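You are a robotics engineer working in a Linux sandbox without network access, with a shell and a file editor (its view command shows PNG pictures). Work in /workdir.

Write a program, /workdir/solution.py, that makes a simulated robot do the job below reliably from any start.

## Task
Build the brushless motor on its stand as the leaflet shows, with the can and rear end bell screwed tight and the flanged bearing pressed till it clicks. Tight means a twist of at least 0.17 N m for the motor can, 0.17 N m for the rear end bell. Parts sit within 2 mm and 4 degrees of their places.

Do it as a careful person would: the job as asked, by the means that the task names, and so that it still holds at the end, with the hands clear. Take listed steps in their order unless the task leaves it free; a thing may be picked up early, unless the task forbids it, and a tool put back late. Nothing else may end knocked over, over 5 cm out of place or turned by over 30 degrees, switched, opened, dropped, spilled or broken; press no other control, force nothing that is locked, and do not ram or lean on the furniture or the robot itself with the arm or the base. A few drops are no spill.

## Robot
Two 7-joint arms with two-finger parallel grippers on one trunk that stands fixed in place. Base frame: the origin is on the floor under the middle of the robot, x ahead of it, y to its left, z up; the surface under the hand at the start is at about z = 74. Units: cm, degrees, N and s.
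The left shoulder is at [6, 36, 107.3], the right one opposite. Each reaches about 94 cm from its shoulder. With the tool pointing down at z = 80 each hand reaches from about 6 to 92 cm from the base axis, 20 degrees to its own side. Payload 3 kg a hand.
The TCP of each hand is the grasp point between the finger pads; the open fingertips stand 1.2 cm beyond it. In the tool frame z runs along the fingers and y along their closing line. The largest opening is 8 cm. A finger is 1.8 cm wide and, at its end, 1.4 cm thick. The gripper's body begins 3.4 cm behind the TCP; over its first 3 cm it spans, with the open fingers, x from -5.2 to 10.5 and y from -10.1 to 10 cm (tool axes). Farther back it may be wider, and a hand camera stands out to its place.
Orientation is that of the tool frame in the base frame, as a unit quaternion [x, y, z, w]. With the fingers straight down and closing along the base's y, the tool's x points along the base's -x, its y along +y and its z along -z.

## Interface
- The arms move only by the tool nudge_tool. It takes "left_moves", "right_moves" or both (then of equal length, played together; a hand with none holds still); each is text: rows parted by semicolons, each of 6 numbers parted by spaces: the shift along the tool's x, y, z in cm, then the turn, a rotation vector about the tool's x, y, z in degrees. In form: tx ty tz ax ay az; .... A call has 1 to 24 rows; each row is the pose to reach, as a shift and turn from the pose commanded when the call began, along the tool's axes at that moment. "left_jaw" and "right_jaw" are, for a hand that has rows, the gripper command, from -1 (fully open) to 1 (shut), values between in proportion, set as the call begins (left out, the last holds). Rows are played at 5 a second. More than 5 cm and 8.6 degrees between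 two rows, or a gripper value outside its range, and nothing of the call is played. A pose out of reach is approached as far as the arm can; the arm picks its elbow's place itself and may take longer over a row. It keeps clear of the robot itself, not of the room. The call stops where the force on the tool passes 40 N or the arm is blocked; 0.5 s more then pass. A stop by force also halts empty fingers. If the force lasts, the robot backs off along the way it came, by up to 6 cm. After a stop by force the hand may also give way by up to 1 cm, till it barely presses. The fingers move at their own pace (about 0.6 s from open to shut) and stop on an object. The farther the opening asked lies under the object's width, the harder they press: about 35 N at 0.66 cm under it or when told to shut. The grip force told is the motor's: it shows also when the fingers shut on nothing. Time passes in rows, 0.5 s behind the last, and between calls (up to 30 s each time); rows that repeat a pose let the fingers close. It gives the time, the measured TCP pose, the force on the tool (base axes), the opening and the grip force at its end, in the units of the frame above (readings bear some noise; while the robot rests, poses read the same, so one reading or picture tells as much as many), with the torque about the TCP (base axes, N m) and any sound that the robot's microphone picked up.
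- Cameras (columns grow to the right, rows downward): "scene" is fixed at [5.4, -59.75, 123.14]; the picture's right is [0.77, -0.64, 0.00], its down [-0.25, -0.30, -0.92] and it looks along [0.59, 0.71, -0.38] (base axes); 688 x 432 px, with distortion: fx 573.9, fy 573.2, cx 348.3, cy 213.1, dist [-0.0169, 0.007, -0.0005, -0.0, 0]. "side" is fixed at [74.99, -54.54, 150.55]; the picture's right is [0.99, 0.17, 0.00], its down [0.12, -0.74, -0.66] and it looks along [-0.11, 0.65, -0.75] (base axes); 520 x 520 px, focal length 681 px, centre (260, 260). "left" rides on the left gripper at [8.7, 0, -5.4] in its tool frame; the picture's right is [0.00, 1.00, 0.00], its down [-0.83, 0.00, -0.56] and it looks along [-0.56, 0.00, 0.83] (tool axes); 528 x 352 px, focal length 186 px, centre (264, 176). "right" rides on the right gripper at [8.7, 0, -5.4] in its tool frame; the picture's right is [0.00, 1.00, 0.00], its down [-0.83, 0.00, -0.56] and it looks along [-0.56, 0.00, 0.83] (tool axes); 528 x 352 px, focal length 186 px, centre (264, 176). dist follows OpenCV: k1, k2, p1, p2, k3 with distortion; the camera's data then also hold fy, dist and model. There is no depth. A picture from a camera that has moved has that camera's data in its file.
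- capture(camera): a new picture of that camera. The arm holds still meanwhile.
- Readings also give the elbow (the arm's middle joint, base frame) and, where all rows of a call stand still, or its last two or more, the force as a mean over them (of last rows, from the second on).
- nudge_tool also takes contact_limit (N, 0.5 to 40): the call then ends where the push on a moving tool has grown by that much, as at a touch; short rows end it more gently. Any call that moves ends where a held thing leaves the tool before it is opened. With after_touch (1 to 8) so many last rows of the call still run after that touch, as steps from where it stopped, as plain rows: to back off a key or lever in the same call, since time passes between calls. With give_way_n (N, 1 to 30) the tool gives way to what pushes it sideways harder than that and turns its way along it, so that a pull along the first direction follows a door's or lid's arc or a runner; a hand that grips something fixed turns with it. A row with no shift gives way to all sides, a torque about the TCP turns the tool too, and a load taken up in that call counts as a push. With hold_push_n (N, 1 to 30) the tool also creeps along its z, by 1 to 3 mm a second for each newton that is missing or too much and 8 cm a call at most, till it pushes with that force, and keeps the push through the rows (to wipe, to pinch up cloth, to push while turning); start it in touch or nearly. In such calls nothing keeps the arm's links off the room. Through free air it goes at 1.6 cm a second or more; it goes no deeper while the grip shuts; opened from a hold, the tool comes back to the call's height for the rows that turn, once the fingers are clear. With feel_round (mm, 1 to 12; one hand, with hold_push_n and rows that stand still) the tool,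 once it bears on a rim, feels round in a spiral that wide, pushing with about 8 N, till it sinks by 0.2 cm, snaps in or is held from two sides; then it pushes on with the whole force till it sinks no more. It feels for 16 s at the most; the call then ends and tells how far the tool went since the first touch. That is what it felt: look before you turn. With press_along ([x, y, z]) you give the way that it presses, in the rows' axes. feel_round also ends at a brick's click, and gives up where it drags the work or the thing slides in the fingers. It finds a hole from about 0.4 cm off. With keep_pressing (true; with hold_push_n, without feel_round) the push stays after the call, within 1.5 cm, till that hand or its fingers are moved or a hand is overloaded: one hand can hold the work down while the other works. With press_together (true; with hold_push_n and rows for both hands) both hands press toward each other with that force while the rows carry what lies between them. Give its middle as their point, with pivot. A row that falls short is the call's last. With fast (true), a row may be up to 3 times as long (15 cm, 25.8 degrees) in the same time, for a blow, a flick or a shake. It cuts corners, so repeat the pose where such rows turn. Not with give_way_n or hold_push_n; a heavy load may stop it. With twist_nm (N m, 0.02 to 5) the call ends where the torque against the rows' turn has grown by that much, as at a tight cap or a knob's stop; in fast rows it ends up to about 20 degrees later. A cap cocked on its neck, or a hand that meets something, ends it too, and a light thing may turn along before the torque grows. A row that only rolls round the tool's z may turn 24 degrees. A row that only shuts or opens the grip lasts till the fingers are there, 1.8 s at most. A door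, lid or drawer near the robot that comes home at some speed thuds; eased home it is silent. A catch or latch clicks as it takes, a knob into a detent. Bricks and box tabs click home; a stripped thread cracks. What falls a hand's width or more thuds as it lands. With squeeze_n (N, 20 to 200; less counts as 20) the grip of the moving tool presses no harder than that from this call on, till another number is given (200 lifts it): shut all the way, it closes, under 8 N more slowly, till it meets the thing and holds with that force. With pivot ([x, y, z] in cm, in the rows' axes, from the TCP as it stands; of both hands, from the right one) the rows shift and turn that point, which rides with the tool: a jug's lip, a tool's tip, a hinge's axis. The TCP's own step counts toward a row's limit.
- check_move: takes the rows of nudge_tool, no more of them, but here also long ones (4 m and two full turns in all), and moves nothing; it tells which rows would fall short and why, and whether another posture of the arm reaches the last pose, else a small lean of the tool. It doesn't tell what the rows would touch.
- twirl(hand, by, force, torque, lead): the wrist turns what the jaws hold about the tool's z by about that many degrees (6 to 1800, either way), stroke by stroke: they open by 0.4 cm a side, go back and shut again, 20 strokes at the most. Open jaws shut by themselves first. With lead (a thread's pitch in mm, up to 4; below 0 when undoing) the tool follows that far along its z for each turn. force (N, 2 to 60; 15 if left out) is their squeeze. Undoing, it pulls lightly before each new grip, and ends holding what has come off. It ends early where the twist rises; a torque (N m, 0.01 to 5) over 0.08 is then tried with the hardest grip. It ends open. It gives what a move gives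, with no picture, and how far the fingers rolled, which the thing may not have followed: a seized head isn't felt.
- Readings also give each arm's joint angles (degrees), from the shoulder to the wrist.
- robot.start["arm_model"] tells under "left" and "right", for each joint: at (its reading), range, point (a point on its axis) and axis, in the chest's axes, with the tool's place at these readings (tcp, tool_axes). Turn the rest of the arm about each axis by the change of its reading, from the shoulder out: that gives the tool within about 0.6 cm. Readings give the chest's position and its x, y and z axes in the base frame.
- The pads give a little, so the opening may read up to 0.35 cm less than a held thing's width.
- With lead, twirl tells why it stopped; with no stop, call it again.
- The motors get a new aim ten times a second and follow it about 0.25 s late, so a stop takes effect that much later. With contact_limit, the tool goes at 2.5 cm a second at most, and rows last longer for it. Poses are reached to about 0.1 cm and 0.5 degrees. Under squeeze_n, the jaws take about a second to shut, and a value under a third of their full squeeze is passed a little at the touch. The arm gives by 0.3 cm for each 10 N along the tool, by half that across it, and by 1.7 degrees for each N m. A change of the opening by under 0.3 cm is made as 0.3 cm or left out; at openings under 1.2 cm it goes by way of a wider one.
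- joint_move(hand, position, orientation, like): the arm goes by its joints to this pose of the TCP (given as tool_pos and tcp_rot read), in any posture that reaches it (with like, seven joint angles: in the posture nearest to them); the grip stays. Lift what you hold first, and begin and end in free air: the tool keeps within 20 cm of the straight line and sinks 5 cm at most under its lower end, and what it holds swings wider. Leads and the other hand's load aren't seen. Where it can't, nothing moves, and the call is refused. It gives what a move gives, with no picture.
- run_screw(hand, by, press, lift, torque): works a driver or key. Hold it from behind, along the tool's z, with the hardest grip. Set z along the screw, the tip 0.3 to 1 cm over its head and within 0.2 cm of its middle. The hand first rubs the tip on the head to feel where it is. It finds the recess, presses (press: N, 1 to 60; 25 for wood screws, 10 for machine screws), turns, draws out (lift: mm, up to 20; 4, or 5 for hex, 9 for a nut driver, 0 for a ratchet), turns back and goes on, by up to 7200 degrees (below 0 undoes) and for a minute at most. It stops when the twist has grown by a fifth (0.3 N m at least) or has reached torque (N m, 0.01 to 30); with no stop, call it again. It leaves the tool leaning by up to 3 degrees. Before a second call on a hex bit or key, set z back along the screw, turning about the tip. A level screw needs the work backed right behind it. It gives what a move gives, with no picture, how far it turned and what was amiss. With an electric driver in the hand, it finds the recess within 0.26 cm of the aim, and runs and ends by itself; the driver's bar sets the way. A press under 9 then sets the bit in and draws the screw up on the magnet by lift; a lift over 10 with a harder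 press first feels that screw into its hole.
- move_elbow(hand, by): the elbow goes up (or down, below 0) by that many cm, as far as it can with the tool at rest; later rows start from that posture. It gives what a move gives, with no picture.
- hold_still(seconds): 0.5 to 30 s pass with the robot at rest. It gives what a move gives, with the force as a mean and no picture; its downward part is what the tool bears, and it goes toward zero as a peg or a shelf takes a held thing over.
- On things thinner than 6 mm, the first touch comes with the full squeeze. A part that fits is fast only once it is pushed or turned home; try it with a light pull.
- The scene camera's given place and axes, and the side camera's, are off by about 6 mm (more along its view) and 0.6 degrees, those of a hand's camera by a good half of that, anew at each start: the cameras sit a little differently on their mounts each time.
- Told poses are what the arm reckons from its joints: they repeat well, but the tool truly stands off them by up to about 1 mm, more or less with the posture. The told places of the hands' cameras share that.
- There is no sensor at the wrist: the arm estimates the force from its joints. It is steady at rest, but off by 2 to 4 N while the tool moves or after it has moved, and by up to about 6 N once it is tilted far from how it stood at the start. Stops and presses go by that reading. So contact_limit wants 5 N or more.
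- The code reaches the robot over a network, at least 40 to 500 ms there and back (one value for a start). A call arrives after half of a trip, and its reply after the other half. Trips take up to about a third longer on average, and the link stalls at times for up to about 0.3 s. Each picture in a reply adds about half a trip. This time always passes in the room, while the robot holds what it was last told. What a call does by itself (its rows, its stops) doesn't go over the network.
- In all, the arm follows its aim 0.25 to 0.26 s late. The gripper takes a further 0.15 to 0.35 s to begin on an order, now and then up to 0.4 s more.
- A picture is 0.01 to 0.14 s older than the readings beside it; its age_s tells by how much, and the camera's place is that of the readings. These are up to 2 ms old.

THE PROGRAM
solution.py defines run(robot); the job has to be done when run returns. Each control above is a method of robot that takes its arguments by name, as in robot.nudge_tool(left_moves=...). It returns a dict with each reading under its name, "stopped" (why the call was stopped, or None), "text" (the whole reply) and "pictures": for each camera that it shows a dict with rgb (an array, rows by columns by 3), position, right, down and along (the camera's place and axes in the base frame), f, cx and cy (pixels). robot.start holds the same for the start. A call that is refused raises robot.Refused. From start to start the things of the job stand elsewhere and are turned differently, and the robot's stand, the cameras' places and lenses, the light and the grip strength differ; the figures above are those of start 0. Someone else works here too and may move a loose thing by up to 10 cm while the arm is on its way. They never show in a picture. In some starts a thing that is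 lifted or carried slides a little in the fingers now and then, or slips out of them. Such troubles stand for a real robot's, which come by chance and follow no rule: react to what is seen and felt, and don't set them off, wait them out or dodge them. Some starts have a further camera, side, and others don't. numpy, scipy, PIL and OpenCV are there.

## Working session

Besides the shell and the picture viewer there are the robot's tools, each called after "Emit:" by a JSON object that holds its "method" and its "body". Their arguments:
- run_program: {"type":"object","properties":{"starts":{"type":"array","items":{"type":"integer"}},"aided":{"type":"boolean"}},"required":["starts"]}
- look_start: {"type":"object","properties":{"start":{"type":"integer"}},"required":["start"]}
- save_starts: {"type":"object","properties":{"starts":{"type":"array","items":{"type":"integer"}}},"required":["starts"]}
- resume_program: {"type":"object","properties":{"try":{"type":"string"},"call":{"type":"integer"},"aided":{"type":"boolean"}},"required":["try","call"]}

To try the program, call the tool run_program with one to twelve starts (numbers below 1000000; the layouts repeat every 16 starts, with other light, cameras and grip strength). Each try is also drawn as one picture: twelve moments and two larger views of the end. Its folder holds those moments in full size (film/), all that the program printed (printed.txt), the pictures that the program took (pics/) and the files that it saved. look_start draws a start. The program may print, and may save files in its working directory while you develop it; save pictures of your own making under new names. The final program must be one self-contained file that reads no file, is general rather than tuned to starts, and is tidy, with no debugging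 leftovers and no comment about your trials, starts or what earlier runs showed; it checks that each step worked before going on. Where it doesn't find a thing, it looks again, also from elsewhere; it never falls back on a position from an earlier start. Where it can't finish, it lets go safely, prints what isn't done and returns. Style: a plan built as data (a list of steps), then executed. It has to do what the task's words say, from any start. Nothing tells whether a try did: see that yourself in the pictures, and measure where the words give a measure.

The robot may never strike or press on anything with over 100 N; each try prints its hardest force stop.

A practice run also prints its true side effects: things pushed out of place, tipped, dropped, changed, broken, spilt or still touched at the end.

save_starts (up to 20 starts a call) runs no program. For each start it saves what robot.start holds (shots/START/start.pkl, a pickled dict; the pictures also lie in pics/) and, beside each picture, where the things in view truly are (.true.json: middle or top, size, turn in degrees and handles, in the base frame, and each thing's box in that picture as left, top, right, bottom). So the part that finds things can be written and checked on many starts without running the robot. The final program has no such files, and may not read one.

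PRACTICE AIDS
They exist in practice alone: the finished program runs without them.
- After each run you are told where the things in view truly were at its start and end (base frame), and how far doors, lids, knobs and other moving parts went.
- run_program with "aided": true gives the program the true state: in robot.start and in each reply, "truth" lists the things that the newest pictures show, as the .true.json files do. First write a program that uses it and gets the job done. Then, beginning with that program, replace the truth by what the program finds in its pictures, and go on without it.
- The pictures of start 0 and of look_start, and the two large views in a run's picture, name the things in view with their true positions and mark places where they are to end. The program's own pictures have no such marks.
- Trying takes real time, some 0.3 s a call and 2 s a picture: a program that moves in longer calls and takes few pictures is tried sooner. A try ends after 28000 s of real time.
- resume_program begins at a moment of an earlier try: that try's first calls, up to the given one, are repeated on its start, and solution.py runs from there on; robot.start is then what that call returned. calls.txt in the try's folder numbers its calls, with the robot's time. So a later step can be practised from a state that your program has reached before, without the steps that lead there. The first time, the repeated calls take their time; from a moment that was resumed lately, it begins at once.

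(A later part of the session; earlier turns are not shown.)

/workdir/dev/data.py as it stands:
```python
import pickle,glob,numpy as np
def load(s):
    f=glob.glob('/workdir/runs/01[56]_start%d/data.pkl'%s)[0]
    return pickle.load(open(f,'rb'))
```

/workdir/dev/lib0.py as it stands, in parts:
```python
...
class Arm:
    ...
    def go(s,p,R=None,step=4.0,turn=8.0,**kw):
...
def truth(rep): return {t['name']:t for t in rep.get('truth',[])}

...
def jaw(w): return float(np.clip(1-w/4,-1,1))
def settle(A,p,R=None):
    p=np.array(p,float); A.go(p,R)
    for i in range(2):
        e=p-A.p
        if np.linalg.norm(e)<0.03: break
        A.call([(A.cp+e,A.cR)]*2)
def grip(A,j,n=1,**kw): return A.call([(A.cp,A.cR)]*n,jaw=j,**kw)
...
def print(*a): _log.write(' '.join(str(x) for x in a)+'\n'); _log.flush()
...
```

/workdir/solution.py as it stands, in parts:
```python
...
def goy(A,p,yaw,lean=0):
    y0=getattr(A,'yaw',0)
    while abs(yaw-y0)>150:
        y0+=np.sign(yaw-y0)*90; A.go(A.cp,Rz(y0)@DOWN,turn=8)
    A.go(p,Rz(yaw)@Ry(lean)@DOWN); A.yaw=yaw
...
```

View /workdir/v/s0.png

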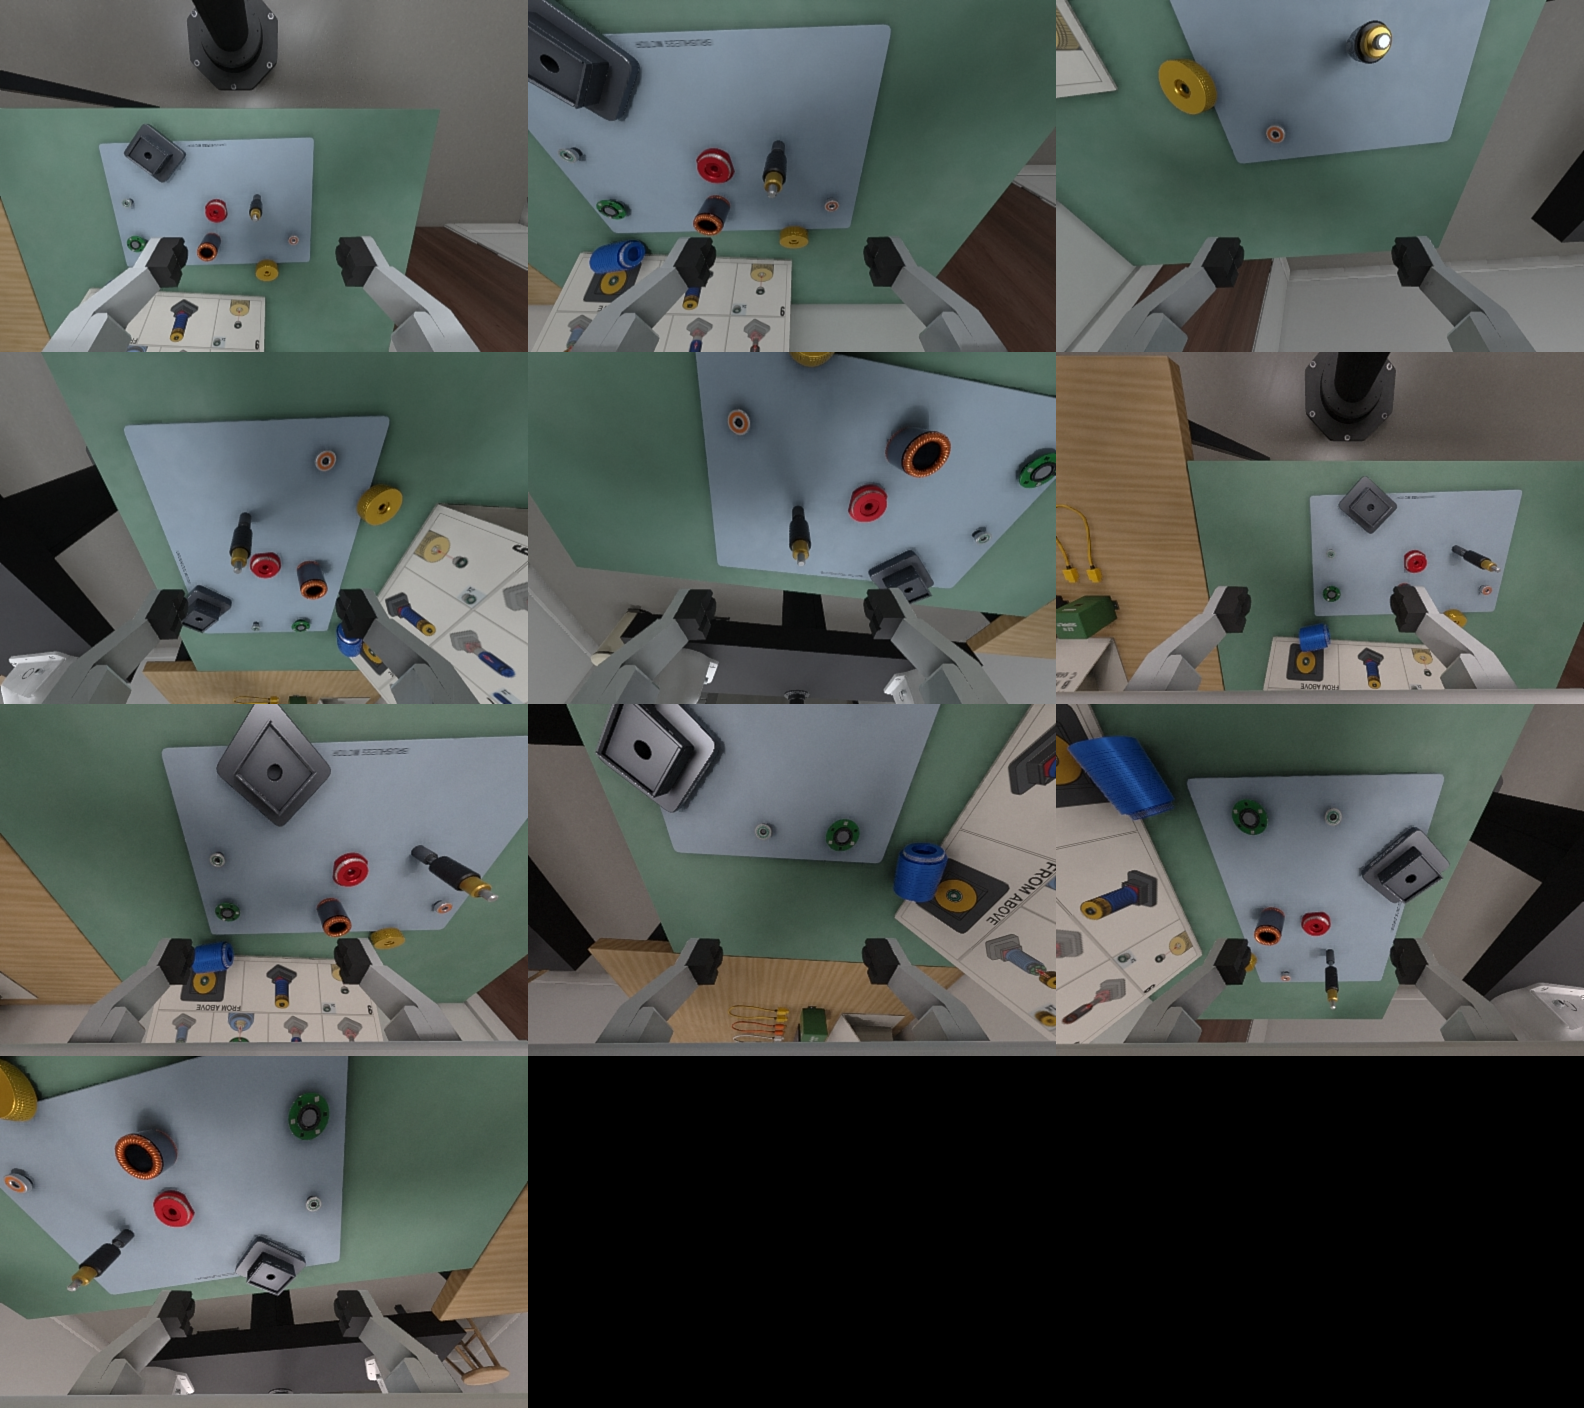

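View /workdir/v/a.png

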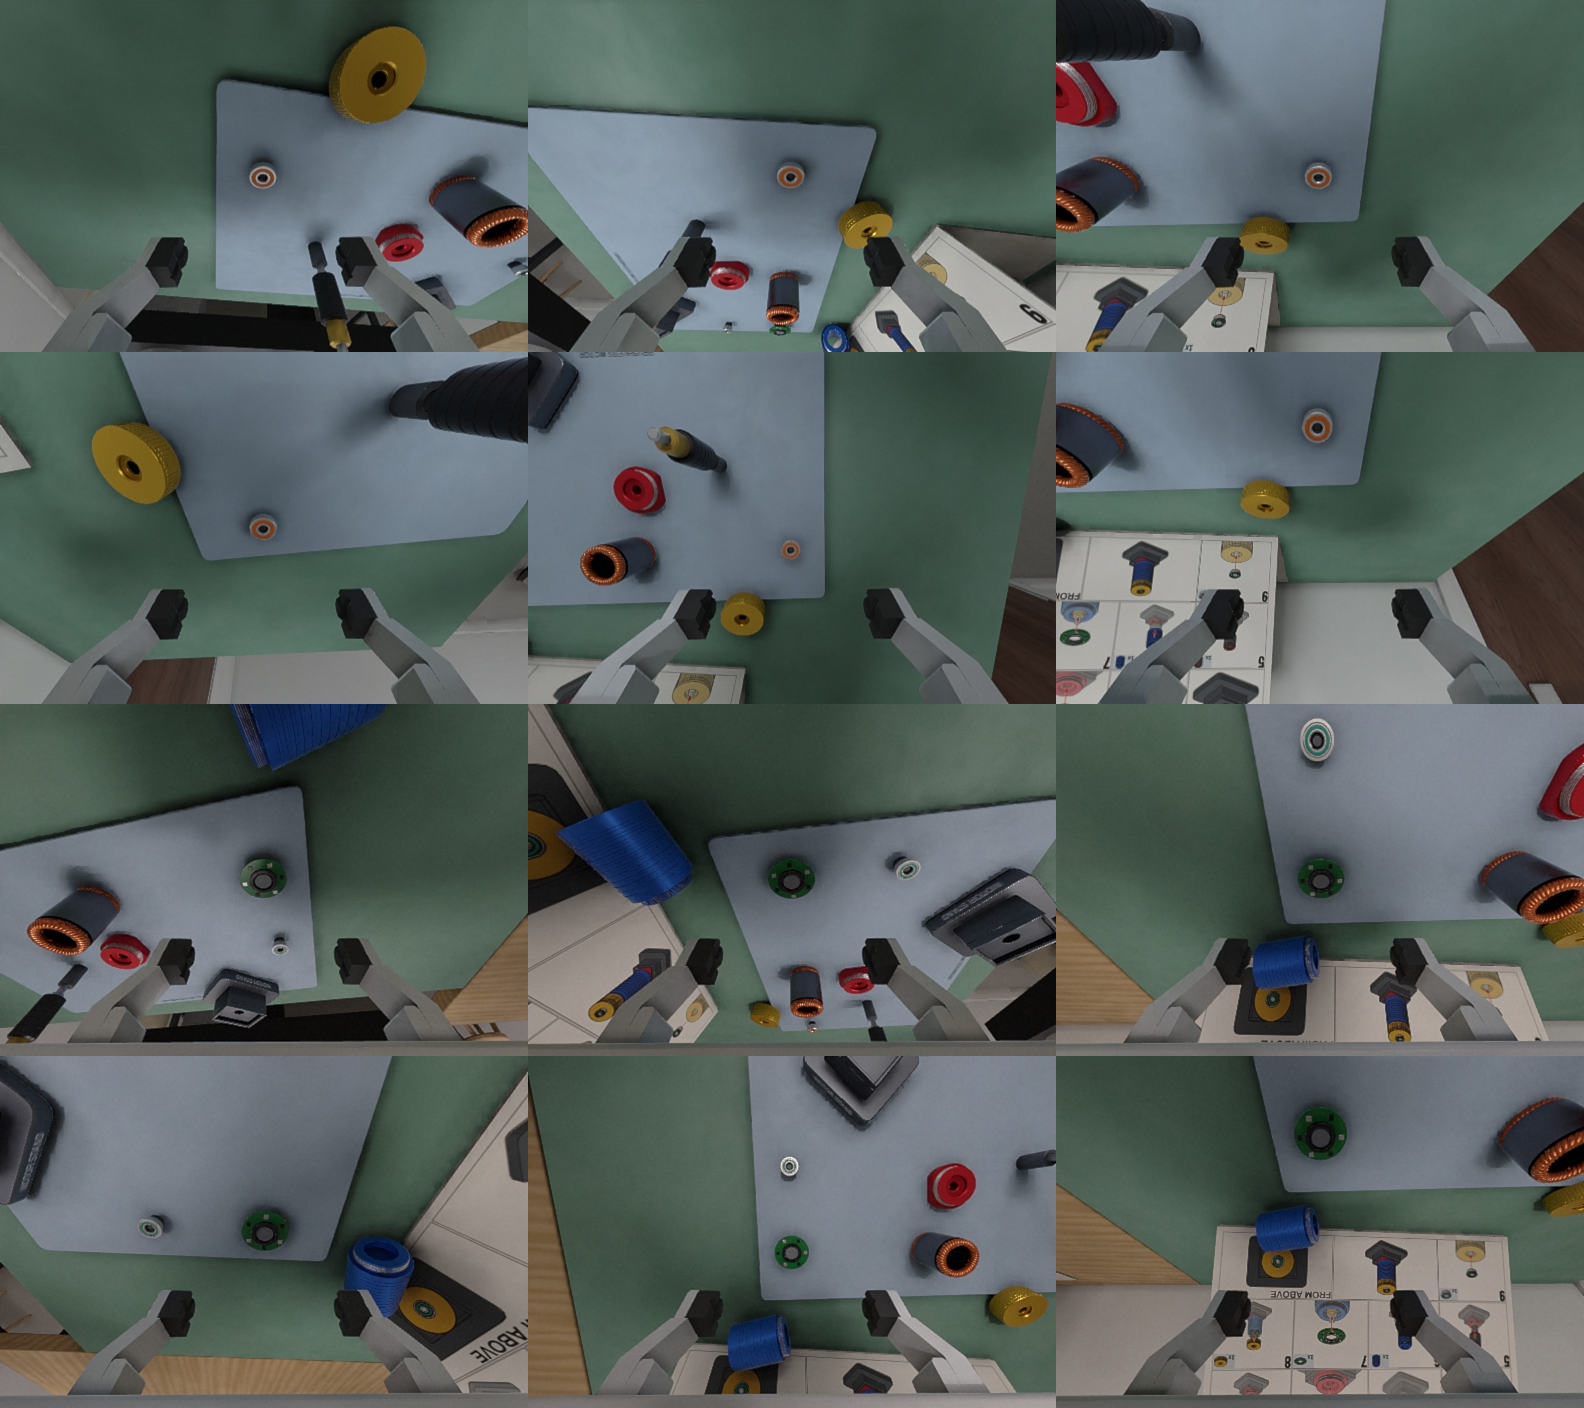

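```bash
cd /workdir/dev && python -c "
from data import *
import cv2
ims=[]
for s in range(16):
    d=load(s); v=[v for v in d['views'] if v['tag']=='over'][s%2]
    im=v['pic']['rgb'].copy(); cv2.putText(im,str(s),(5,25),0,1,(255,255,0),2); ims.append(im)
cv2.imwrite('../v/a.png',cv2.resize(np.vstack([np.hstack(ims[i:i+4]) for i in range(0,16,4)]),None,fx=.9,fy=.9,interpolation=cv2.INTER_AREA)[:,:,::-1])
"
```

```text
(no output)
```

View /workdir/v/a.png

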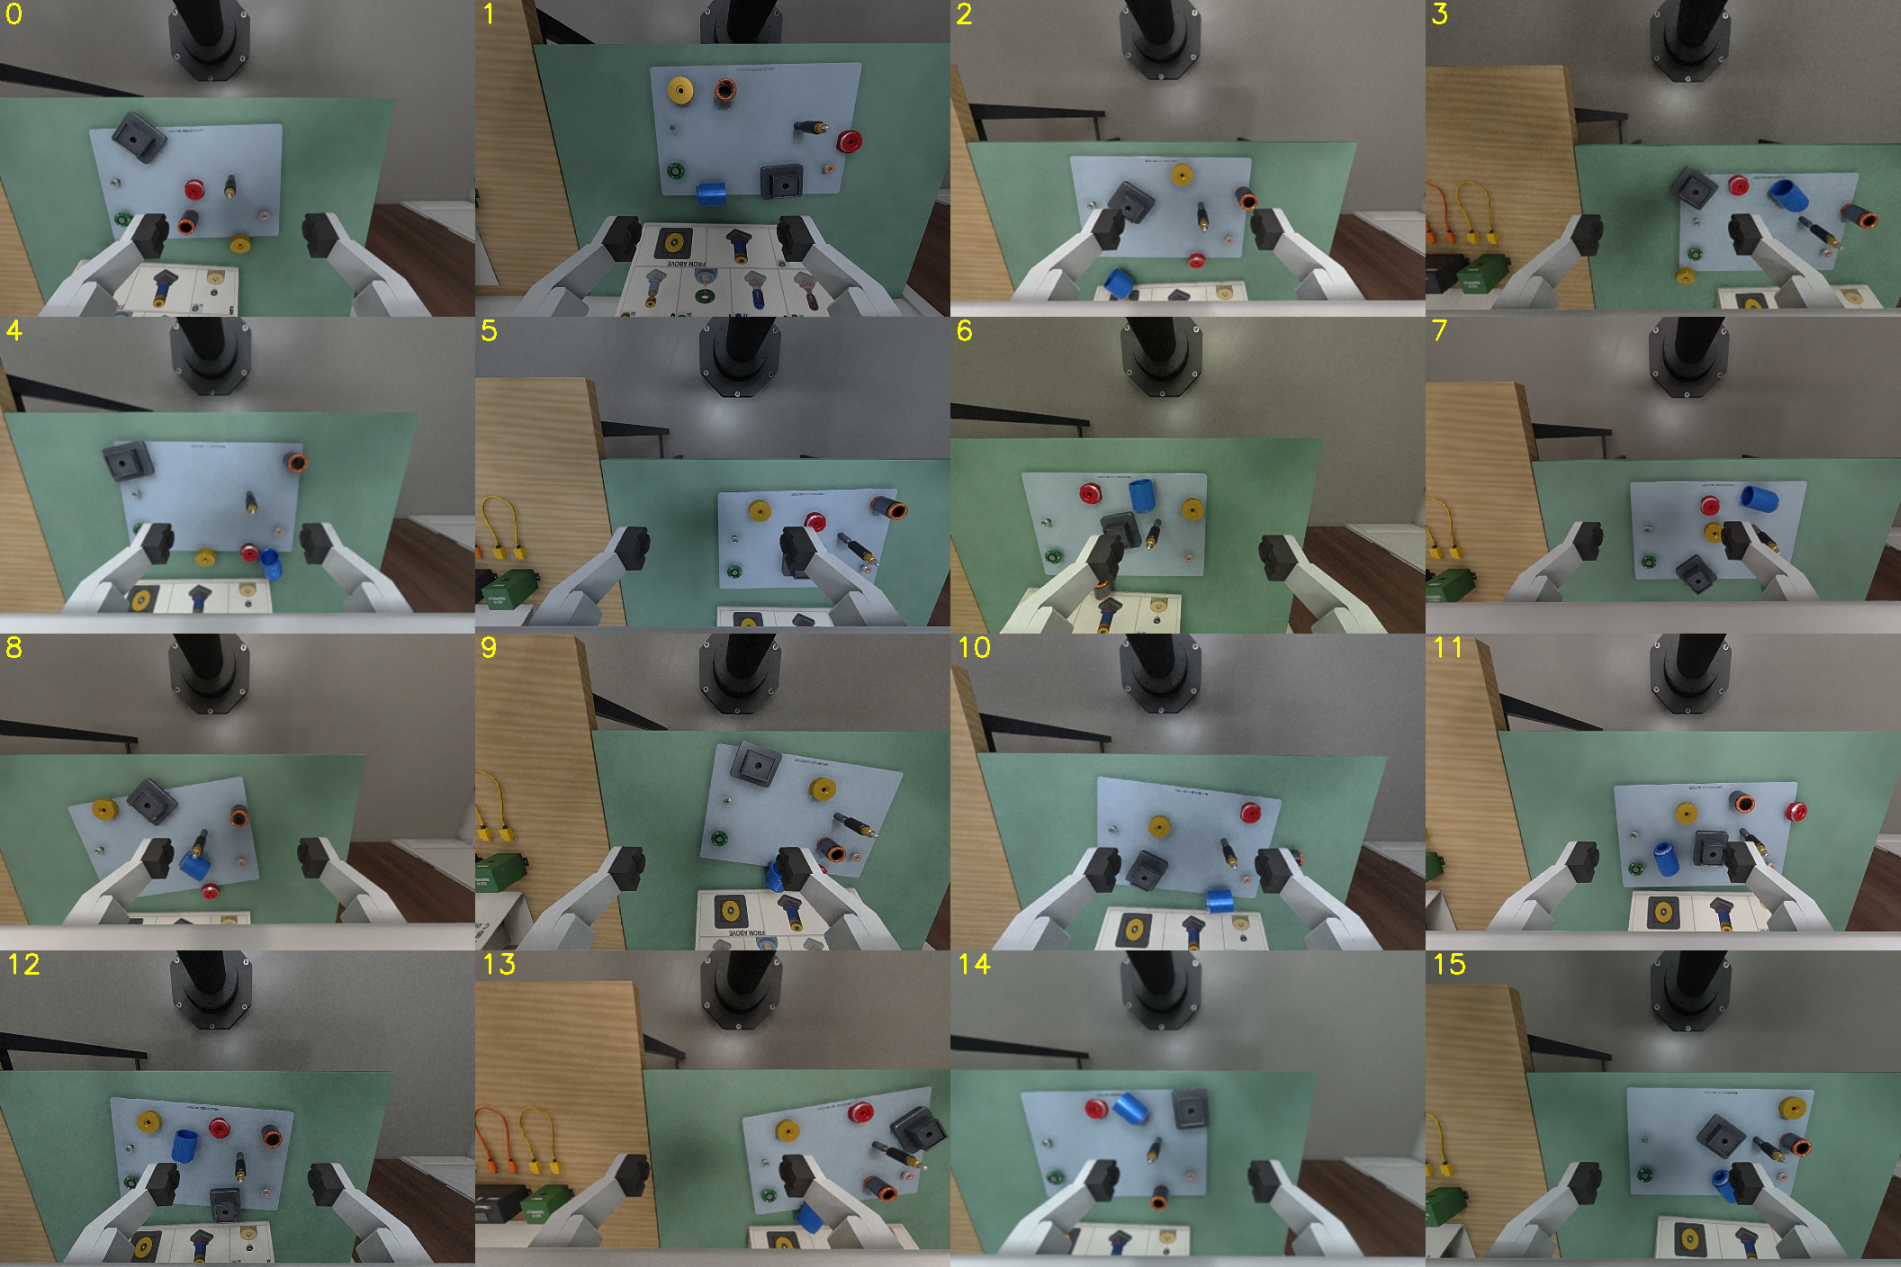

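```bash
cd /workdir/dev && for i in 2 3 4 7 8; do echo "== e$i"; cat e$i.py; done | head -220
```

```text
== e2
def run(robot):
    L=Arm(robot,'left'); R=Arm(robot,'right')
    T=truth(robot.start)
    L.go([45,40,105])
    c=np.array([76.5,-11.4,87.3]); yaw=-1
    up=Rz(yaw)@np.array([0.5,0,0.866]); n=Rz(yaw)@np.array([-0.866,0,0.5]); side=Rz(yaw)@np.array([0,1,0])
    Rt=Rz(yaw)@Ry(-26)@DOWN
    k=0
    for u,vv in ((9,9),(9,-9),(1,-9),(1,9),(-5,12),(-5,-8)):
        cp=c+up*u+side*vv+n*14
        R.go(cp-Rt@CAM,Rt); snap(robot,'right','leaf%d'%k); k+=1
    R.go([55,-15,100],DOWN)
    for name in ('motor stand','front end bell','large bearing','rotor','stator','motor can','sensor board','rear end bell','flanged bearing'):
        t=T[name]; top=t['foot_top_z'][1]; c=np.array(t['centre'])
        R.go([R.cp[0],R.cp[1],92])
        for j,(yaw,dx,dz) in enumerate(((0,8.0,2.5),(0,0,2.5),(60,3,2.5))):
            if name in('motor can','motor stand') and j==0: dx=4
            if name in ('large bearing','sensor board') and j==0: dx=7
            z=max(top+dz,79.5)
            if name in ('large bearing','front end bell'): z=83
            Rt=Rz(yaw)@DOWN
            p=c+Rz(yaw)@np.array([dx,0,0]); 
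            R.go([R.cp[0],R.cp[1],90]); R.go([p[0],p[1],90],Rt); R.go([p[0],p[1],z],contact_limit=8)
            snap(robot,'right',name.replace(' ','_')+str(j))
== e3
def run(robot):
    L=Arm(robot,'left'); R=Arm(robot,'right')
    T=truth(robot.start)
    L.go([45,40,105])
    S=np.array(T['motor stand']['centre']); sy=T['motor stand']['yaw']
    N=('motor stand','front end bell')
    B=np.array(T['front end bell']['centre']); by=T['front end bell']['yaw']-180
    R.go([B[0],B[1],92],Rz(by)@DOWN,jaw=jaw(6))
    settle(R,[B[0],B[1],74.8+0.6+1.2]); show(R,'at bell',N); snap(robot,'right','a0')
    grip(R,1,squeeze_n=30); show(R,'gripped',N); snap(robot,'right','a1')
    R.go([B[0],B[1],92]); show(R,'lifted',N)
    R.go([S[0],S[1],92],Rz(sy-180)@DOWN)
    settle(R,[S[0],S[1],78.6+1.8+0.6]); show(R,'above',N); snap(robot,'right','a2')
    R.go(R.cp-[0,0,1.8],step=0.2,contact_limit=6); show(R,'down',N); snap(robot,'right','a3')
    grip(R,jaw(5.5)); show(R,'open',N)
    R.go(R.cp+[0,0,4]); snap(robot,'right','a4'); show(R,'up',N)
    N=('motor stand','front end bell','large bearing')
    B=np.array(T['large bearing']['centre'])
    R.go([B[0],B[1],92],DOWN,jaw=jaw(4))
    settle(R,[B[0],B[1],75.4+0.3+1.2]); show(R,'at bearing',N); snap(robot,'right','b0')
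    grip(R,1,squeeze_n=20); show(R,'gripped',N); snap(robot,'right','b1')
    R.go([B[0],B[1],85]); show(R,'lifted',N)
    R.go([S[0],S[1],85])
    settle(R,[S[0],S[1],79.8+1.5+0.3]); show(R,'above',N); snap(robot,'right','b2')
    R.go(R.cp-[0,0,1.4],step=0.2,contact_limit=6); show(R,'down',N); snap(robot,'right','b3')
    grip(R,jaw(3.5)); show(R,'open',N)
    R.go(R.cp+[0,0,3]); snap(robot,'right','b4'); show(R,'up',N)
== e4
def run(robot):
    L=Arm(robot,'left'); R=Arm(robot,'right')
    S=np.array([58.1,0.6,0])
    N=('large bearing',)
    R.go([S[0],S[1],82],jaw=1); grip(R,1)
    R.go(R.cp-[0,0,1.4],step=0.2,contact_limit=15); show(R,'press',N)
    R.go([S[0],S[1],90])
    N=('large bearing','rotor')
    B=np.array([45.5,3.1])
    R.go([B[0],B[1],90],DOWN,jaw=jaw(4.5))
    settle(R,[B[0],B[1],82.0]); snap(robot,'right','c0'); show(R,'at rotor',N)
    grip(R,1,squeeze_n=30); snap(robot,'right','c1'); show(R,'gripped',N)
    R.go([B[0],B[1],88.5]); show(R,'lifted',N)
    R.go([S[0],S[1],88.5])
    settle(R,[S[0],S[1],87.6]); snap(robot,'right','c2'); show(R,'above',N)
    R.go(R.cp-[0,0,4.5],step=0.25,contact_limit=6); snap(robot,'right','c3'); show(R,'down',N)
    grip(R,jaw(3.5)); show(R,'open',N)
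    R.go(R.cp+[0,0,6]); snap(robot,'right','c4'); show(R,'up',N)
    N=('rotor','stator')
    B=np.array([39.0,-12.6])
    R.go([S[0],S[1],95]); R.go([B[0],B[1],90],DOWN,jaw=jaw(6))
    settle(R,[B[0],B[1],79.0]); show(R,'at stator',N)
    grip(R,1,squeeze_n=30); snap(robot,'right','d1'); show(R,'gripped',N)
    R.go([B[0],B[1],93]); R.go([S[0],S[1],93])
    settle(R,[S[0],S[1],91.5]); snap(robot,'right','d2'); show(R,'above',N)
    for k in range(4):
        rep=R.go(R.cp-[0,0,2.2],step=0.25,contact_limit=6); show(R,'down',N)
        if rep['stopped']: break
    snap(robot,'right','d3')
    grip(R,jaw(5.5)); show(R,'open',N)
    R.go(R.cp+[0,0,6]); snap(robot,'right','d4'); show(R,'up',N)
== e7
def run(robot):
    L=Arm(robot,'left'); R=Arm(robot,'right')
    N=('motor can','front end bell','motor stand')
    S=np.array([58.1,0.6,84.15])
    for j in range(12):
        rep=roll(R,1.5,step=6); T=truth(R.rep)
        print(round(yaw_of(R.cR),1),round(yaw_of(R.R),1),'m',R.m,'f',R.f,tw(R,N),T['blue parts board']['yaw'] if 'blue parts board' in T else None)
    rep=robot.hold_still(seconds=1); R.take(rep); print(R.m,R.f,tw(R,N))
    grip(R,jaw(6)); rep=robot.hold_still(seconds=1); R.take(rep); print('open',R.m,R.f,tw(R,N))
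    grip(R,1,squeeze_n=60); R.go(R.cp+[0,0,1.0],step=0.25);  rep=robot.hold_still(seconds=1); R.take(rep); print('lift',R.m,R.f,tw(R,N))
    R.go(R.cp-[0,0,1.2],step=0.25,contact_limit=6); grip(R,jaw(7)); R.go(R.cp+[0,0,8]); print(tw(R,N))
    sy=truth(R.rep)['motor stand']['yaw']
    R.go([48,-8,92],DOWN); snap(robot,'right','x0')
== e8
def run(robot):
    L=Arm(robot,'left'); R=Arm(robot,'right')
    S=np.array([58.05,0.58,0])
    N=('sensor board',)
    B=np.array([55.5,-23.3])
    R.go([B[0],B[1],88],DOWN,jaw=jaw(5.5))
    settle(R,[B[0],B[1],75.7-0.1+1.2]); snap(robot,'right','f0'); show(R,'at',N)
    grip(R,1,squeeze_n=20); snap(robot,'right','f1'); show(R,'gripped',N)
    R.go([B[0],B[1],90]); R.go([S[0],S[1],90]); settle(R,[S[0],S[1],88.3]); snap(robot,'right','f2'); show(R,'above',N)
    R.go(R.cp-[0,0,2.5],step=0.25,contact_limit=5); snap(robot,'right','f3'); show(R,'down',N)
    grip(R,jaw(5.5)); R.go(R.cp+[0,0,5]); snap(robot,'right','f4'); show(R,'up',N)
    N=('sensor board','rear end bell','motor stand','motor can')
    B=np.array([38.7,-21.2])
    R.go([B[0],B[1],90],Rz(100)@DOWN,jaw=jaw(6.5))
    settle(R,[B[0],B[1],76.4]); grip(R,1,squeeze_n=30); snap(robot,'right','g1'); show(R,'gripped',N)
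    R.go([B[0],B[1],91]); R.go([S[0],S[1],91],Rz(130)@DOWN); settle(R,[S[0],S[1],88.6]); snap(robot,'right','g2'); show(R,'above',N)
    R.go(R.cp-[0,0,3],step=0.25,contact_limit=6); snap(robot,'right','g3'); show(R,'down',N)
    z=R.cp[2]; N=('rear end bell','motor can','motor stand')
    for k in range(8):
        rep=roll(R,200,dz=-0.1*200/360,step=12,twist_nm=0.3); z=R.cp[2]
        print(k,round(yaw_of(R.cR),1),round(yaw_of(R.R),1),R.p,'m',R.m,'f',R.f,tw(R,N))
        if rep['stopped']: break
        grip(R,jaw(6)); roll(R,-200); settle(R,[S[0],S[1],z]); grip(R,1,squeeze_n=30)
    for j in range(4):
        rep=roll(R,3,step=6); print(round(yaw_of(R.cR),1),round(yaw_of(R.R),1),'m',R.m,'f',R.f,tw(R,N))
    grip(R,jaw(6.5)); R.go(R.cp+[0,0,5]); R.go(R.cp,DOWN);  snap(robot,'right','g4'); show(R,'up',N)
    N=('flanged bearing','rear end bell','rotor')
    B=np.array([46.0,-23.4])
    R.go([B[0],B[1],90],DOWN,jaw=jaw(3.5))
    settle(R,[B[0],B[1],75.4+0.35+1.2]); grip(R,1,squeeze_n=20); snap(robot,'right','h1'); show(R,'gripped',N)
    R.go([B[0],B[1],91]); R.go([S[0],S[1],91]); settle(R,[S[0],S[1],88.7]); snap(robot,'right','h2'); show(R,'above',N)
    R.go(R.cp-[0,0,1.6],step=0.2,contact_limit=5); snap(robot,'right','h3'); show(R,'down',N)
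    grip(R,jaw(3.5)); R.go(R.cp+[0,0,3]); snap(robot,'right','h4'); show(R,'up',N)
```

```bash
cd /workdir && cat > dev/e12.py <<'E'
def run(robot):
    L=Arm(robot,'left'); R=Arm(robot,'right'); A=R
    T=truth(robot.start); out=[]
    def shot(tag):
        rep=robot.capture(camera=A.n)
        out.append(dict(tag=tag,hand=A.n,pic=rep['pictures'][A.n],truth=rep['truth'],read={k:v for k,v in A.rep.items() if k not in('pictures','truth','text')}))
        pickle.dump(dict(views=out),open('data.pkl','wb'))
    L.go([40,40,105])
    S=np.array(T['motor stand']['centre'])*[1,1,0]; sy=T['motor stand']['yaw']-180
    def ring(tag,z):
        for yaw in (-60,30,120):
            goy(A,S+[0,0,z],yaw); shot(tag)
        goy(A,S+[0,0,z],0)
    def rel(n):
        t=truth(A.rep).get(n)
        return '' if t is None else '%s tilt %s'%((np.array(t['centre'])-S).round(2),t['tilt'])
    OFF=((.3,0),(0,.3),(-.2,0),(0,-.2),(.12,0),(0,.12))
    def probe(n,za,zf,offs=OFF,others=()):
        for o in offs:
            d=np.array([*o,0])
            settle(A,S+d+[0,0,za])
            rep=A.go(S+d+[0,0,max(zf-0.3,za-4.5)],step=0.25,contact_limit=6)
            print(n,o,'above final by %.2f'%(A.p[2]-zf),'tcp',(A.p-S)[:2].round(2),'f',A.f,rel(n),[rel(k) for k in others])
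            A.go([A.cp[0],A.cp[1],za],step=1)
    def pick(n,z,w,sq,yaw=0):
        B=np.array(T[n]['centre'])*[1,1,0]
        A.go([A.cp[0],A.cp[1],94]); goy(A,B+[0,0,94],yaw); grip(A,jaw(w))
        settle(A,B+[0,0,z]); shot(n+' at'); grip(A,1,squeeze_n=sq); shot(n+' held'); A.go(B+[0,0,94])
    def put(n,za,zf,w):
        settle(A,S+[0,0,za]); shot(n+' above')
        for k in range(3):
            rep=A.go(S+[0,0,max(zf-0.3,A.cp[2]-4.5)],step=0.25,contact_limit=6)
            if rep['stopped'] or A.cp[2]<zf: break
        print(n,'put: above final by %.2f'%(A.p[2]-zf),rel(n)); shot(n+' down')
    def leave(n,w,z):
        grip(A,jaw(w)); A.go(S+[0,0,z],jaw=jaw(w)); grip(A,-1); print(n,'left',rel(n)); ring(n+' ring',z)
    goy(A,S+[0,0,90],0); ring('stand ring',83)
    n='front end bell'; pick(n,76.6,6,30,T[n]['yaw']-180); goy(A,S+[0,0,94],sy); probe(n,81.0,79.87)
    for dy in (4,-7):
        goy(A,S+[0,0,81],sy+dy); A.go(S+[0,0,79.6],step=.25,contact_limit=6); print('yaw off',dy,A.p[2]-79.87,A.m); A.go(S+[0,0,81])
    goy(A,S+[0,0,81],sy); put(n,81,79.87,5.5); leave(n,5.5,84)
    n='large bearing'; pick(n,76.9,4,20); A.go(S+[0,0,94]); probe(n,81.7,80.8); put(n,81.7,80.8,3.5); leave(n,3.5,84)
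    n='rotor'; pick(n,82,4.5,30); A.go(S+[0,0,94]); probe(n,87.6,83.78,others=['large bearing']); put(n,87.6,83.78,3.5); leave(n,3.5,90)
    n='stator'; pick(n,79,6,30); A.go(S+[0,0,94]); A.go(S+[0,0,91.5]); probe(n,89.3,83.82,offs=OFF[:4],others=['rotor']); put(n,89.3,83.82,5.5); leave(n,5.5,90)
E
cat dev/e5.py dev/e6.py; cat dev/lib0.py dev/e12.py > solution.py
```

```text
def run(robot):
    L=Arm(robot,'left'); R=Arm(robot,'right')
    S=np.array([58.1,0.6,0])
    N=('motor can','motor stand','front end bell')
    R.go([S[0],S[1],95])
    C=np.array([60.7,-15.4,77.3]); ax=Rz(3)@np.array([0,-1,0])
    Rp=Rz(-87)@Ry(45)@DOWN
    print(Rp.round(2),ax)
    g=C+ax*1.5+np.array([0,0,0.2])
    R.go(g-Rp[:,2]*8+[0,0,8],Rp,jaw=-1); print(R.rep['right_joint angles'])
    R.go(g-Rp[:,2]*3); R.go(g,contact_limit=8); show(R,'at can',N); print(R.rep['right_joint angles'])
    grip(R,1,squeeze_n=40); show(R,'gripped',N); snap(robot,'right','e1'); snap(robot,'scene','e1s')
    R.go(R.cp+[0,0,13]); show(R,'lifted',N)
    P=np.array([52,-11,74.8+3.15])
    Rq=Rz(-30)@Ry(-45)@DOWN; off=Rq@Rp.T@(g-C); print(off, Rq@Rp.T@ax)
    R.go(P+off+[0,0,10],Rq); show(R,'turned',N); print(R.rep['right_joint angles'])
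    R.go(P+off+[0,0,1])
    R.go(R.cp-[0,0,1.5],step=0.25,contact_limit=6); show(R,'down',N); snap(robot,'scene','e3s'); print(R.rep['right_joint angles'])
    grip(R,-1); show(R,'open',N)
    R.go(R.cp-Rq[:,2]*4+[0,0,4]); R.go([P[0],P[1],92],DOWN); rep=snap(robot,'right','e4'); show(R,'up',N)
    P=np.array(truth(rep)['motor can']['centre'])
    settle(R,[P[0],P[1],80.0]); grip(R,1,squeeze_n=30); snap(robot,'right','e5'); show(R,'gripped',N)
    R.go([P[0],P[1],93]); R.go([S[0],S[1],93]); settle(R,[S[0],S[1],92]); snap(robot,'right','e6'); show(R,'above',N)
    for k in range(4):
        rep=R.go(R.cp-[0,0,2.5],step=0.25,contact_limit=6); show(R,'down',N)
        if rep['stopped']: break
    snap(robot,'right','e7')
    for k in range(5):
        rep=robot.twirl(hand='right',by=180,force=20,torque=0.05,lead=1.0); R.take(rep); R.sync(); print(extra(rep)); show(R,'twirl',N)
    snap(robot,'right','e8')
def run(robot):
    L=Arm(robot,'left'); R=Arm(robot,'right')
    N=('motor can','front end bell','motor stand')
    S=np.array([58.1,0.6,84.15])
    R.go(S,Rz(50)@DOWN,turn=20,jaw=jaw(6)); R.go(S,Rz(130)@DOWN,turn=20)
    done=False
    for k in range(5):
        settle(R,S)
        grip(R,1,squeeze_n=30)
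        for j in range(10):
            rep=roll(R,18,step=6); T=truth(R.rep)
            print(k,round(yaw_of(R.cR),1),round(yaw_of(R.R),1),'m',R.m,'f',R.f,tw(R,N))
            if abs(T['motor stand']['yaw']-95)>3 or abs(R.m[2])>0.4: done=True; break
        if done: break
        grip(R,jaw(6)); roll(R,-180)
    snap(robot,'right','e8')
    rep=robot.hold_still(seconds=1); R.take(rep); print(R.m,R.f,tw(R,N))
```

Emit:
{"method": "run_program", "body": {"starts": [1], "aided": true}}

```text
start 1: the program crashed; ended at 2 s after 1 calls; force stops 0; side effects: none; picture: runs/017_start1/film.png
truly, at the start (base frame, cm): motor stand middle [58.1, 0.6, 76.7], turned 95.0 degrees; front end bell middle [48.9, 14.2, 75.6], turned 177.0 degrees; large bearing middle [54.9, 10.7, 75.7], turned -89.0 degrees; rotor middle [45.5, 3.1, 79.8], turned -89.0 degrees; stator middle [39.0, -12.6, 77.2], turned 52.0 degrees; sensor board middle [55.5, -23.3, 75.9], turned -89.0 degrees; motor can middle [60.4, -15.4, 77.3], turned -1.0 degrees; rear end bell middle [38.7, -21.2, 75.7], turned -127.0 degrees; flanged bearing middle [46.0, -23.4, 75.7], turned -89.0 degrees; blue parts board middle [47.7, -6.4, 75.6], turned -89.0 degrees; motor leaflet middle [79.5, -11.4, 87.3], turned -91.0 degrees
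truly, at the end (base frame, cm): motor stand middle [58.1, 0.6, 76.7], turned 95.0 degrees; front end bell middle [48.9, 14.2, 75.6], turned 177.0 degrees; large bearing middle [54.9, 10.7, 75.7], turned -89.0 degrees; rotor middle [45.5, 3.1, 79.8], turned -89.0 degrees; stator middle [39.0, -12.6, 77.2], turned 52.0 degrees; sensor board middle [55.5, -23.3, 75.9], turned -89.0 degrees; motor can middle [60.4, -15.4, 77.3], turned -1.0 degrees; rear end bell middle [38.7, -21.2, 75.7], turned -127.0 degrees; flanged bearing middle [46.0, -23.4, 75.7], turned -89.0 degrees; blue parts board middle [47.7, -6.4, 75.6], turned -89.0 degrees; motor leaflet middle [79.5, -11.4, 87.3], turned -91.0 degrees
Traceback (most recent call last):
  File "solution.py", line 118, in run
    goy(A,S+[0,0,90],0); ring('stand ring',83)
    ^^^
NameError: name 'goy' is not defined
```

```bash
cd /workdir && cat runs/017_start1/log.txt | grep -v '^   > stopped in row.*TOUCH' | cut -c1-220; tail -3 runs/017_start1/calls.txt | cut -c1-200
```

```text
1 2.2 s nudge_tool
```

```bash
cd /workdir && sed -n '1,/^def run/p' dev/e11.py | head -n -1 >> dev/lib0.py && tail -8 dev/lib0.py && cat dev/lib0.py dev/e12.py > solution.py
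```

```text
def tw(A,names):
    T=truth(A.rep)
    return ' '.join('%s %s %s/%s'%(n[:9],T[n]['yaw'],T[n]['foot_top_z'][0],T[n]['tilt']) for n in names if n in T)
def goy(A,p,yaw,lean=0):
    y0=getattr(A,'yaw',0)
    while abs(yaw-y0)>150:
        y0+=np.sign(yaw-y0)*90; A.go(A.cp,Rz(y0)@DOWN,turn=8)
    A.go(p,Rz(yaw)@Ry(lean)@DOWN); A.yaw=yaw
```

Emit:
{"method": "run_program", "body": {"starts": [1], "aided": true}}

```text
start 1: the program ran to its end; ended at 282 s after 232 calls; force stops 3, the hardest at 43 N; side effects: none; picture: runs/018_start1/film.png
truly, at the start (base frame, cm): motor stand middle [58.1, 0.6, 76.7], turned 95.0 degrees; front end bell middle [48.9, 14.2, 75.6], turned 177.0 degrees; large bearing middle [54.9, 10.7, 75.7], turned -89.0 degrees; rotor middle [45.5, 3.1, 79.8], turned -89.0 degrees; stator middle [39.0, -12.6, 77.2], turned 52.0 degrees; sensor board middle [55.5, -23.3, 75.9], turned -89.0 degrees; motor can middle [60.4, -15.4, 77.3], turned -1.0 degrees; rear end bell middle [38.7, -21.2, 75.7], turned -127.0 degrees; flanged bearing middle [46.0, -23.4, 75.7], turned -89.0 degrees; blue parts board middle [47.7, -6.4, 75.6], turned -89.0 degrees; motor leaflet middle [79.5, -11.4, 87.3], turned -91.0 degrees
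truly, at the end (base frame, cm): motor stand middle [58.1, 0.6, 76.7], turned 95.0 degrees; front end bell middle [58.1, 0.6, 78.8], turned 94.0 degrees; large bearing middle [58.1, 0.5, 79.5], turned -97.0 degrees; rotor middle [58.1, 0.5, 81.6], turned -89.0 degrees; stator middle [37.2, -7.1, 77.2], turned 74.0 degrees; sensor board middle [55.5, -23.3, 75.9], turned -89.0 degrees; motor can middle [60.7, -15.4, 77.3], turned 3.0 degrees; rear end bell middle [38.7, -21.2, 75.7], turned -127.0 degrees; flanged bearing middle [46.0, -23.4, 75.7], turned -89.0 degrees; blue parts board middle [47.7, -6.4, 75.6], turned -89.0 degrees; motor leaflet middle [79.5, -11.4, 87.3], turned -91.0 degrees
```

```bash
cd /workdir && cat runs/018_start1/log.txt | grep -v '^   > stopped in row.*TOUCH' | cut -c1-220; tail -1 runs/018_start1/calls.txt | cut -c1-200
```

```text
front end bell (0.3, 0) above final by 0.49 tcp [0.37 0.03] f [ 0.4 -0.7 -1.4] [ 0.3  0.  79.4] tilt 1 []
front end bell (0, 0.3) above final by 0.47 tcp [0.   0.31] f [ 0.9 -1.5 -0.7] [ 0.   0.2 79.4] tilt 1 []
front end bell (-0.2, 0) above final by 0.35 tcp [-0.15  0.04] f [ 1.5 -0.1 -0.3] [-0.2  0.  79.3] tilt 1 []
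front end bell (0, -0.2) above final by 0.43 tcp [ 0.04 -0.25] f [ 1.4 -0.6 -0.6] [ 0.  -0.3 79.4] tilt 1 []
front end bell (0.12, 0) above final by 0.34 tcp [0.05 0.02] f [ 0.8  0.2 -1.5] [ 0.   0.  79.3] tilt 1 []
front end bell (0, 0.12) above final by 0.27 tcp [0.04 0.09] f [ 0.6 -0.5 -3.4] [ 0.   0.  79.2] tilt 1 []
yaw off 4 0.3299999999999983 [-0.02  0.08 -0.07]
yaw off -7 0.4299999999999926 [-0.05  0.02  0.  ]
front end bell put: above final by -0.02 [ 0.  -0.1 79. ] tilt 2
front end bell left [ 0.   0.  78.8] tilt 0
large bearing (0.3, 0) above final by 0.07 tcp [ 0.34 -0.05] f [ 0.7 -0.9 -0.9] [ 0.3 -0.1 79.9] tilt 8 []
large bearing (0, 0.3) above final by 0.18 tcp [-0.03  0.29] f [ 1.3  0.5 -1.5] [ 0.   0.2 80. ] tilt 8 []
large bearing (-0.2, 0) above final by 0.05 tcp [-0.11  0.04] f [ 0.6 -0.8 -1.1] [-0.1  0.  79.9] tilt 8 []
large bearing (0, -0.2) above final by 0.14 tcp [-0.03 -0.21] f [ 1.6 -0.9 -2. ] [ 0.  -0.3 80. ] tilt 8 []
large bearing (0.12, 0) above final by 0.04 tcp [0.12 0.02] f [ 1.5 -0.1 -0.8] [ 0.1  0.  79.9] tilt 8 []
large bearing (0, 0.12) above final by 0.04 tcp [-0.01  0.17] f [ 1.1 -0.7 -0.2] [ 0.   0.1 79.9] tilt 8 []
large bearing put: above final by 0.04 [ 0.  -0.1 79.9] tilt 8
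large bearing left [ 0.   0.  79.5] tilt 0
rotor (0.3, 0) above final by 3.26 tcp [ 0.36 -0.1 ] f [ 1.1 -0.3 -1.6] [ 0.4 -0.2 84.9] tilt 0 ['[ 0.   0.  79.5] tilt 0']
rotor (0, 0.3) above final by -0.02 tcp [-0.04  0.23] f [ 1.3 -1.6 -2.7] [ 0.   0.2 81.6] tilt 1 ['[ 0.   0.1 79.6] tilt 1']
rotor (-0.2, 0) above final by 3.29 tcp [-0.18 -0.06] f [ 2.1 -0.6 -0.9] [-0.1 -0.1 84.9] tilt 1 ['[ 0.   0.1 79.5] tilt 0']
rotor (0, -0.2) above final by 3.28 tcp [ 0.02 -0.15] f [ 3.   1.  -0.7] [ 0.1 -0.2 84.9] tilt 1 ['[ 0.   0.1 79.5] tilt 0']
rotor (0.12, 0) above final by 3.26 tcp [0.18 0.05] f [ 1.4  0.3 -2. ] [ 0.2  0.  84.9] tilt 1 ['[ 0.   0.1 79.5] tilt 0']
rotor (0, 0.12) above final by -0.05 tcp [0.02 0.09] f [ 0.6  0.4 -2.9] [ 0.1  0.  81.6] tilt 1 ['[ 0.   0.  79.5] tilt 0']
rotor put: above final by -0.03 [ 0.   0.  81.6] tilt 1
rotor left [ 0.  -0.1 81.6] tilt 0
   > stops so far: 1, the hardest at 40 N | stopped in row 4 (right hand): the force on the tool passed its limit at 40 N (the readings are from after the stop); the commanded pose is now the measured one
   > stops so far: 2, the hardest at 40 N | stopped in row 2 (right hand): the force on the tool passed its limit at 40 N (the readings are from after the stop); the commanded pose is now the measured one
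   > stops so far: 3, the hardest at 43 N | stopped in row 2 (right hand): the force on the tool passed its limit at 43 N (the readings are from after the stop); the commanded pose is now the measured one
   > stops so far: 3, the hardest at 43 N
   > stops so far: 3, the hardest at 43 N
   > stops so far: 3, the hardest at 43 N
   > stops so far: 3, the hardest at 43 N
   > stops so far: 3, the hardest at 43 N
   > stops so far: 3, the hardest at 43 N
   > stops so far: 3, the hardest at 43 N
   > stops so far: 3, the hardest at 43 N | stopped in row 9 (right hand): TOUCH; 
stator (0.3, 0) above final by 4.03 tcp [0.41 0.03] f [ 2.9 -2.2 -0.2] [-20.9  -7.7  77.2] tilt 0 ['[ 0.  -0.1 81.6] tilt 0']
   > stops so far: 3, the hardest at 43 N
   > stops so far: 3, the hardest at 43 N
   > stops so far: 3, the hardest at 43 N
   > stops so far: 3, the hardest at 43 N
   > stops so far: 3, the hardest at 43 N | stopped in row 8 (right hand): TOUCH; 
stator (0, 0.3) above final by 4.03 tcp [0.01 0.3 ] f [ 3.1 -0.7  0.7] [-20.9  -7.7  77.2] tilt 0 ['[ 0.  -0.1 81.6] tilt 0']
   > stops so far: 3, the hardest at 43 N
   > stops so far: 3, the hardest at 43 N
   > stops so far: 3, the hardest at 43 N
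   > stops so far: 3, the hardest at 43 N
   > stops so far: 3, the hardest at 43 N | stopped in row 9 (right hand): TOUCH; 
stator (-0.2, 0) above final by 4.04 tcp [-0.1   0.03] f [ 1.8 -0.9 -0.1] [-20.9  -7.7  77.2] tilt 0 ['[ 0.  -0.1 81.6] tilt 0']
   > stops so far: 3, the hardest at 43 N
   > stops so far: 3, the hardest at 43 N
   > stops so far: 3, the hardest at 43 N
   > stops so far: 3, the hardest at 43 N
   > stops so far: 3, the hardest at 43 N | stopped in row 8 (right hand): TOUCH; 
stator (0, -0.2) above final by 4.02 tcp [-0.05 -0.23] f [ 1.7  0.3 -0.4] [-20.9  -7.7  77.2] tilt 0 ['[ 0.  -0.1 81.6] tilt 0']
   > stops so far: 3, the hardest at 43 N
   > stops so far: 3, the hardest at 43 N
   > stops so far: 3, the hardest at 43 N
   > stops so far: 3, the hardest at 43 N
   > stops so far: 3, the hardest at 43 N | stopped in row 9 (right hand): TOUCH; 
stator put: above final by 4.04 [-20.9  -7.7  77.2] tilt 0
   > stops so far: 3, the hardest at 43 N
   > stops so far: 3, the hardest at 43 N
   > stops so far: 3, the hardest at 43 N
stator left [-20.9  -7.7  77.2] tilt 0
   > stops so far: 3, the hardest at 43 N
   > stops so far: 3, the hardest at 43 N
   > stops so far: 3, the hardest at 43 N
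   > stops so far: 3, the hardest at 43 N
232 282.1 s nudge_tool
```

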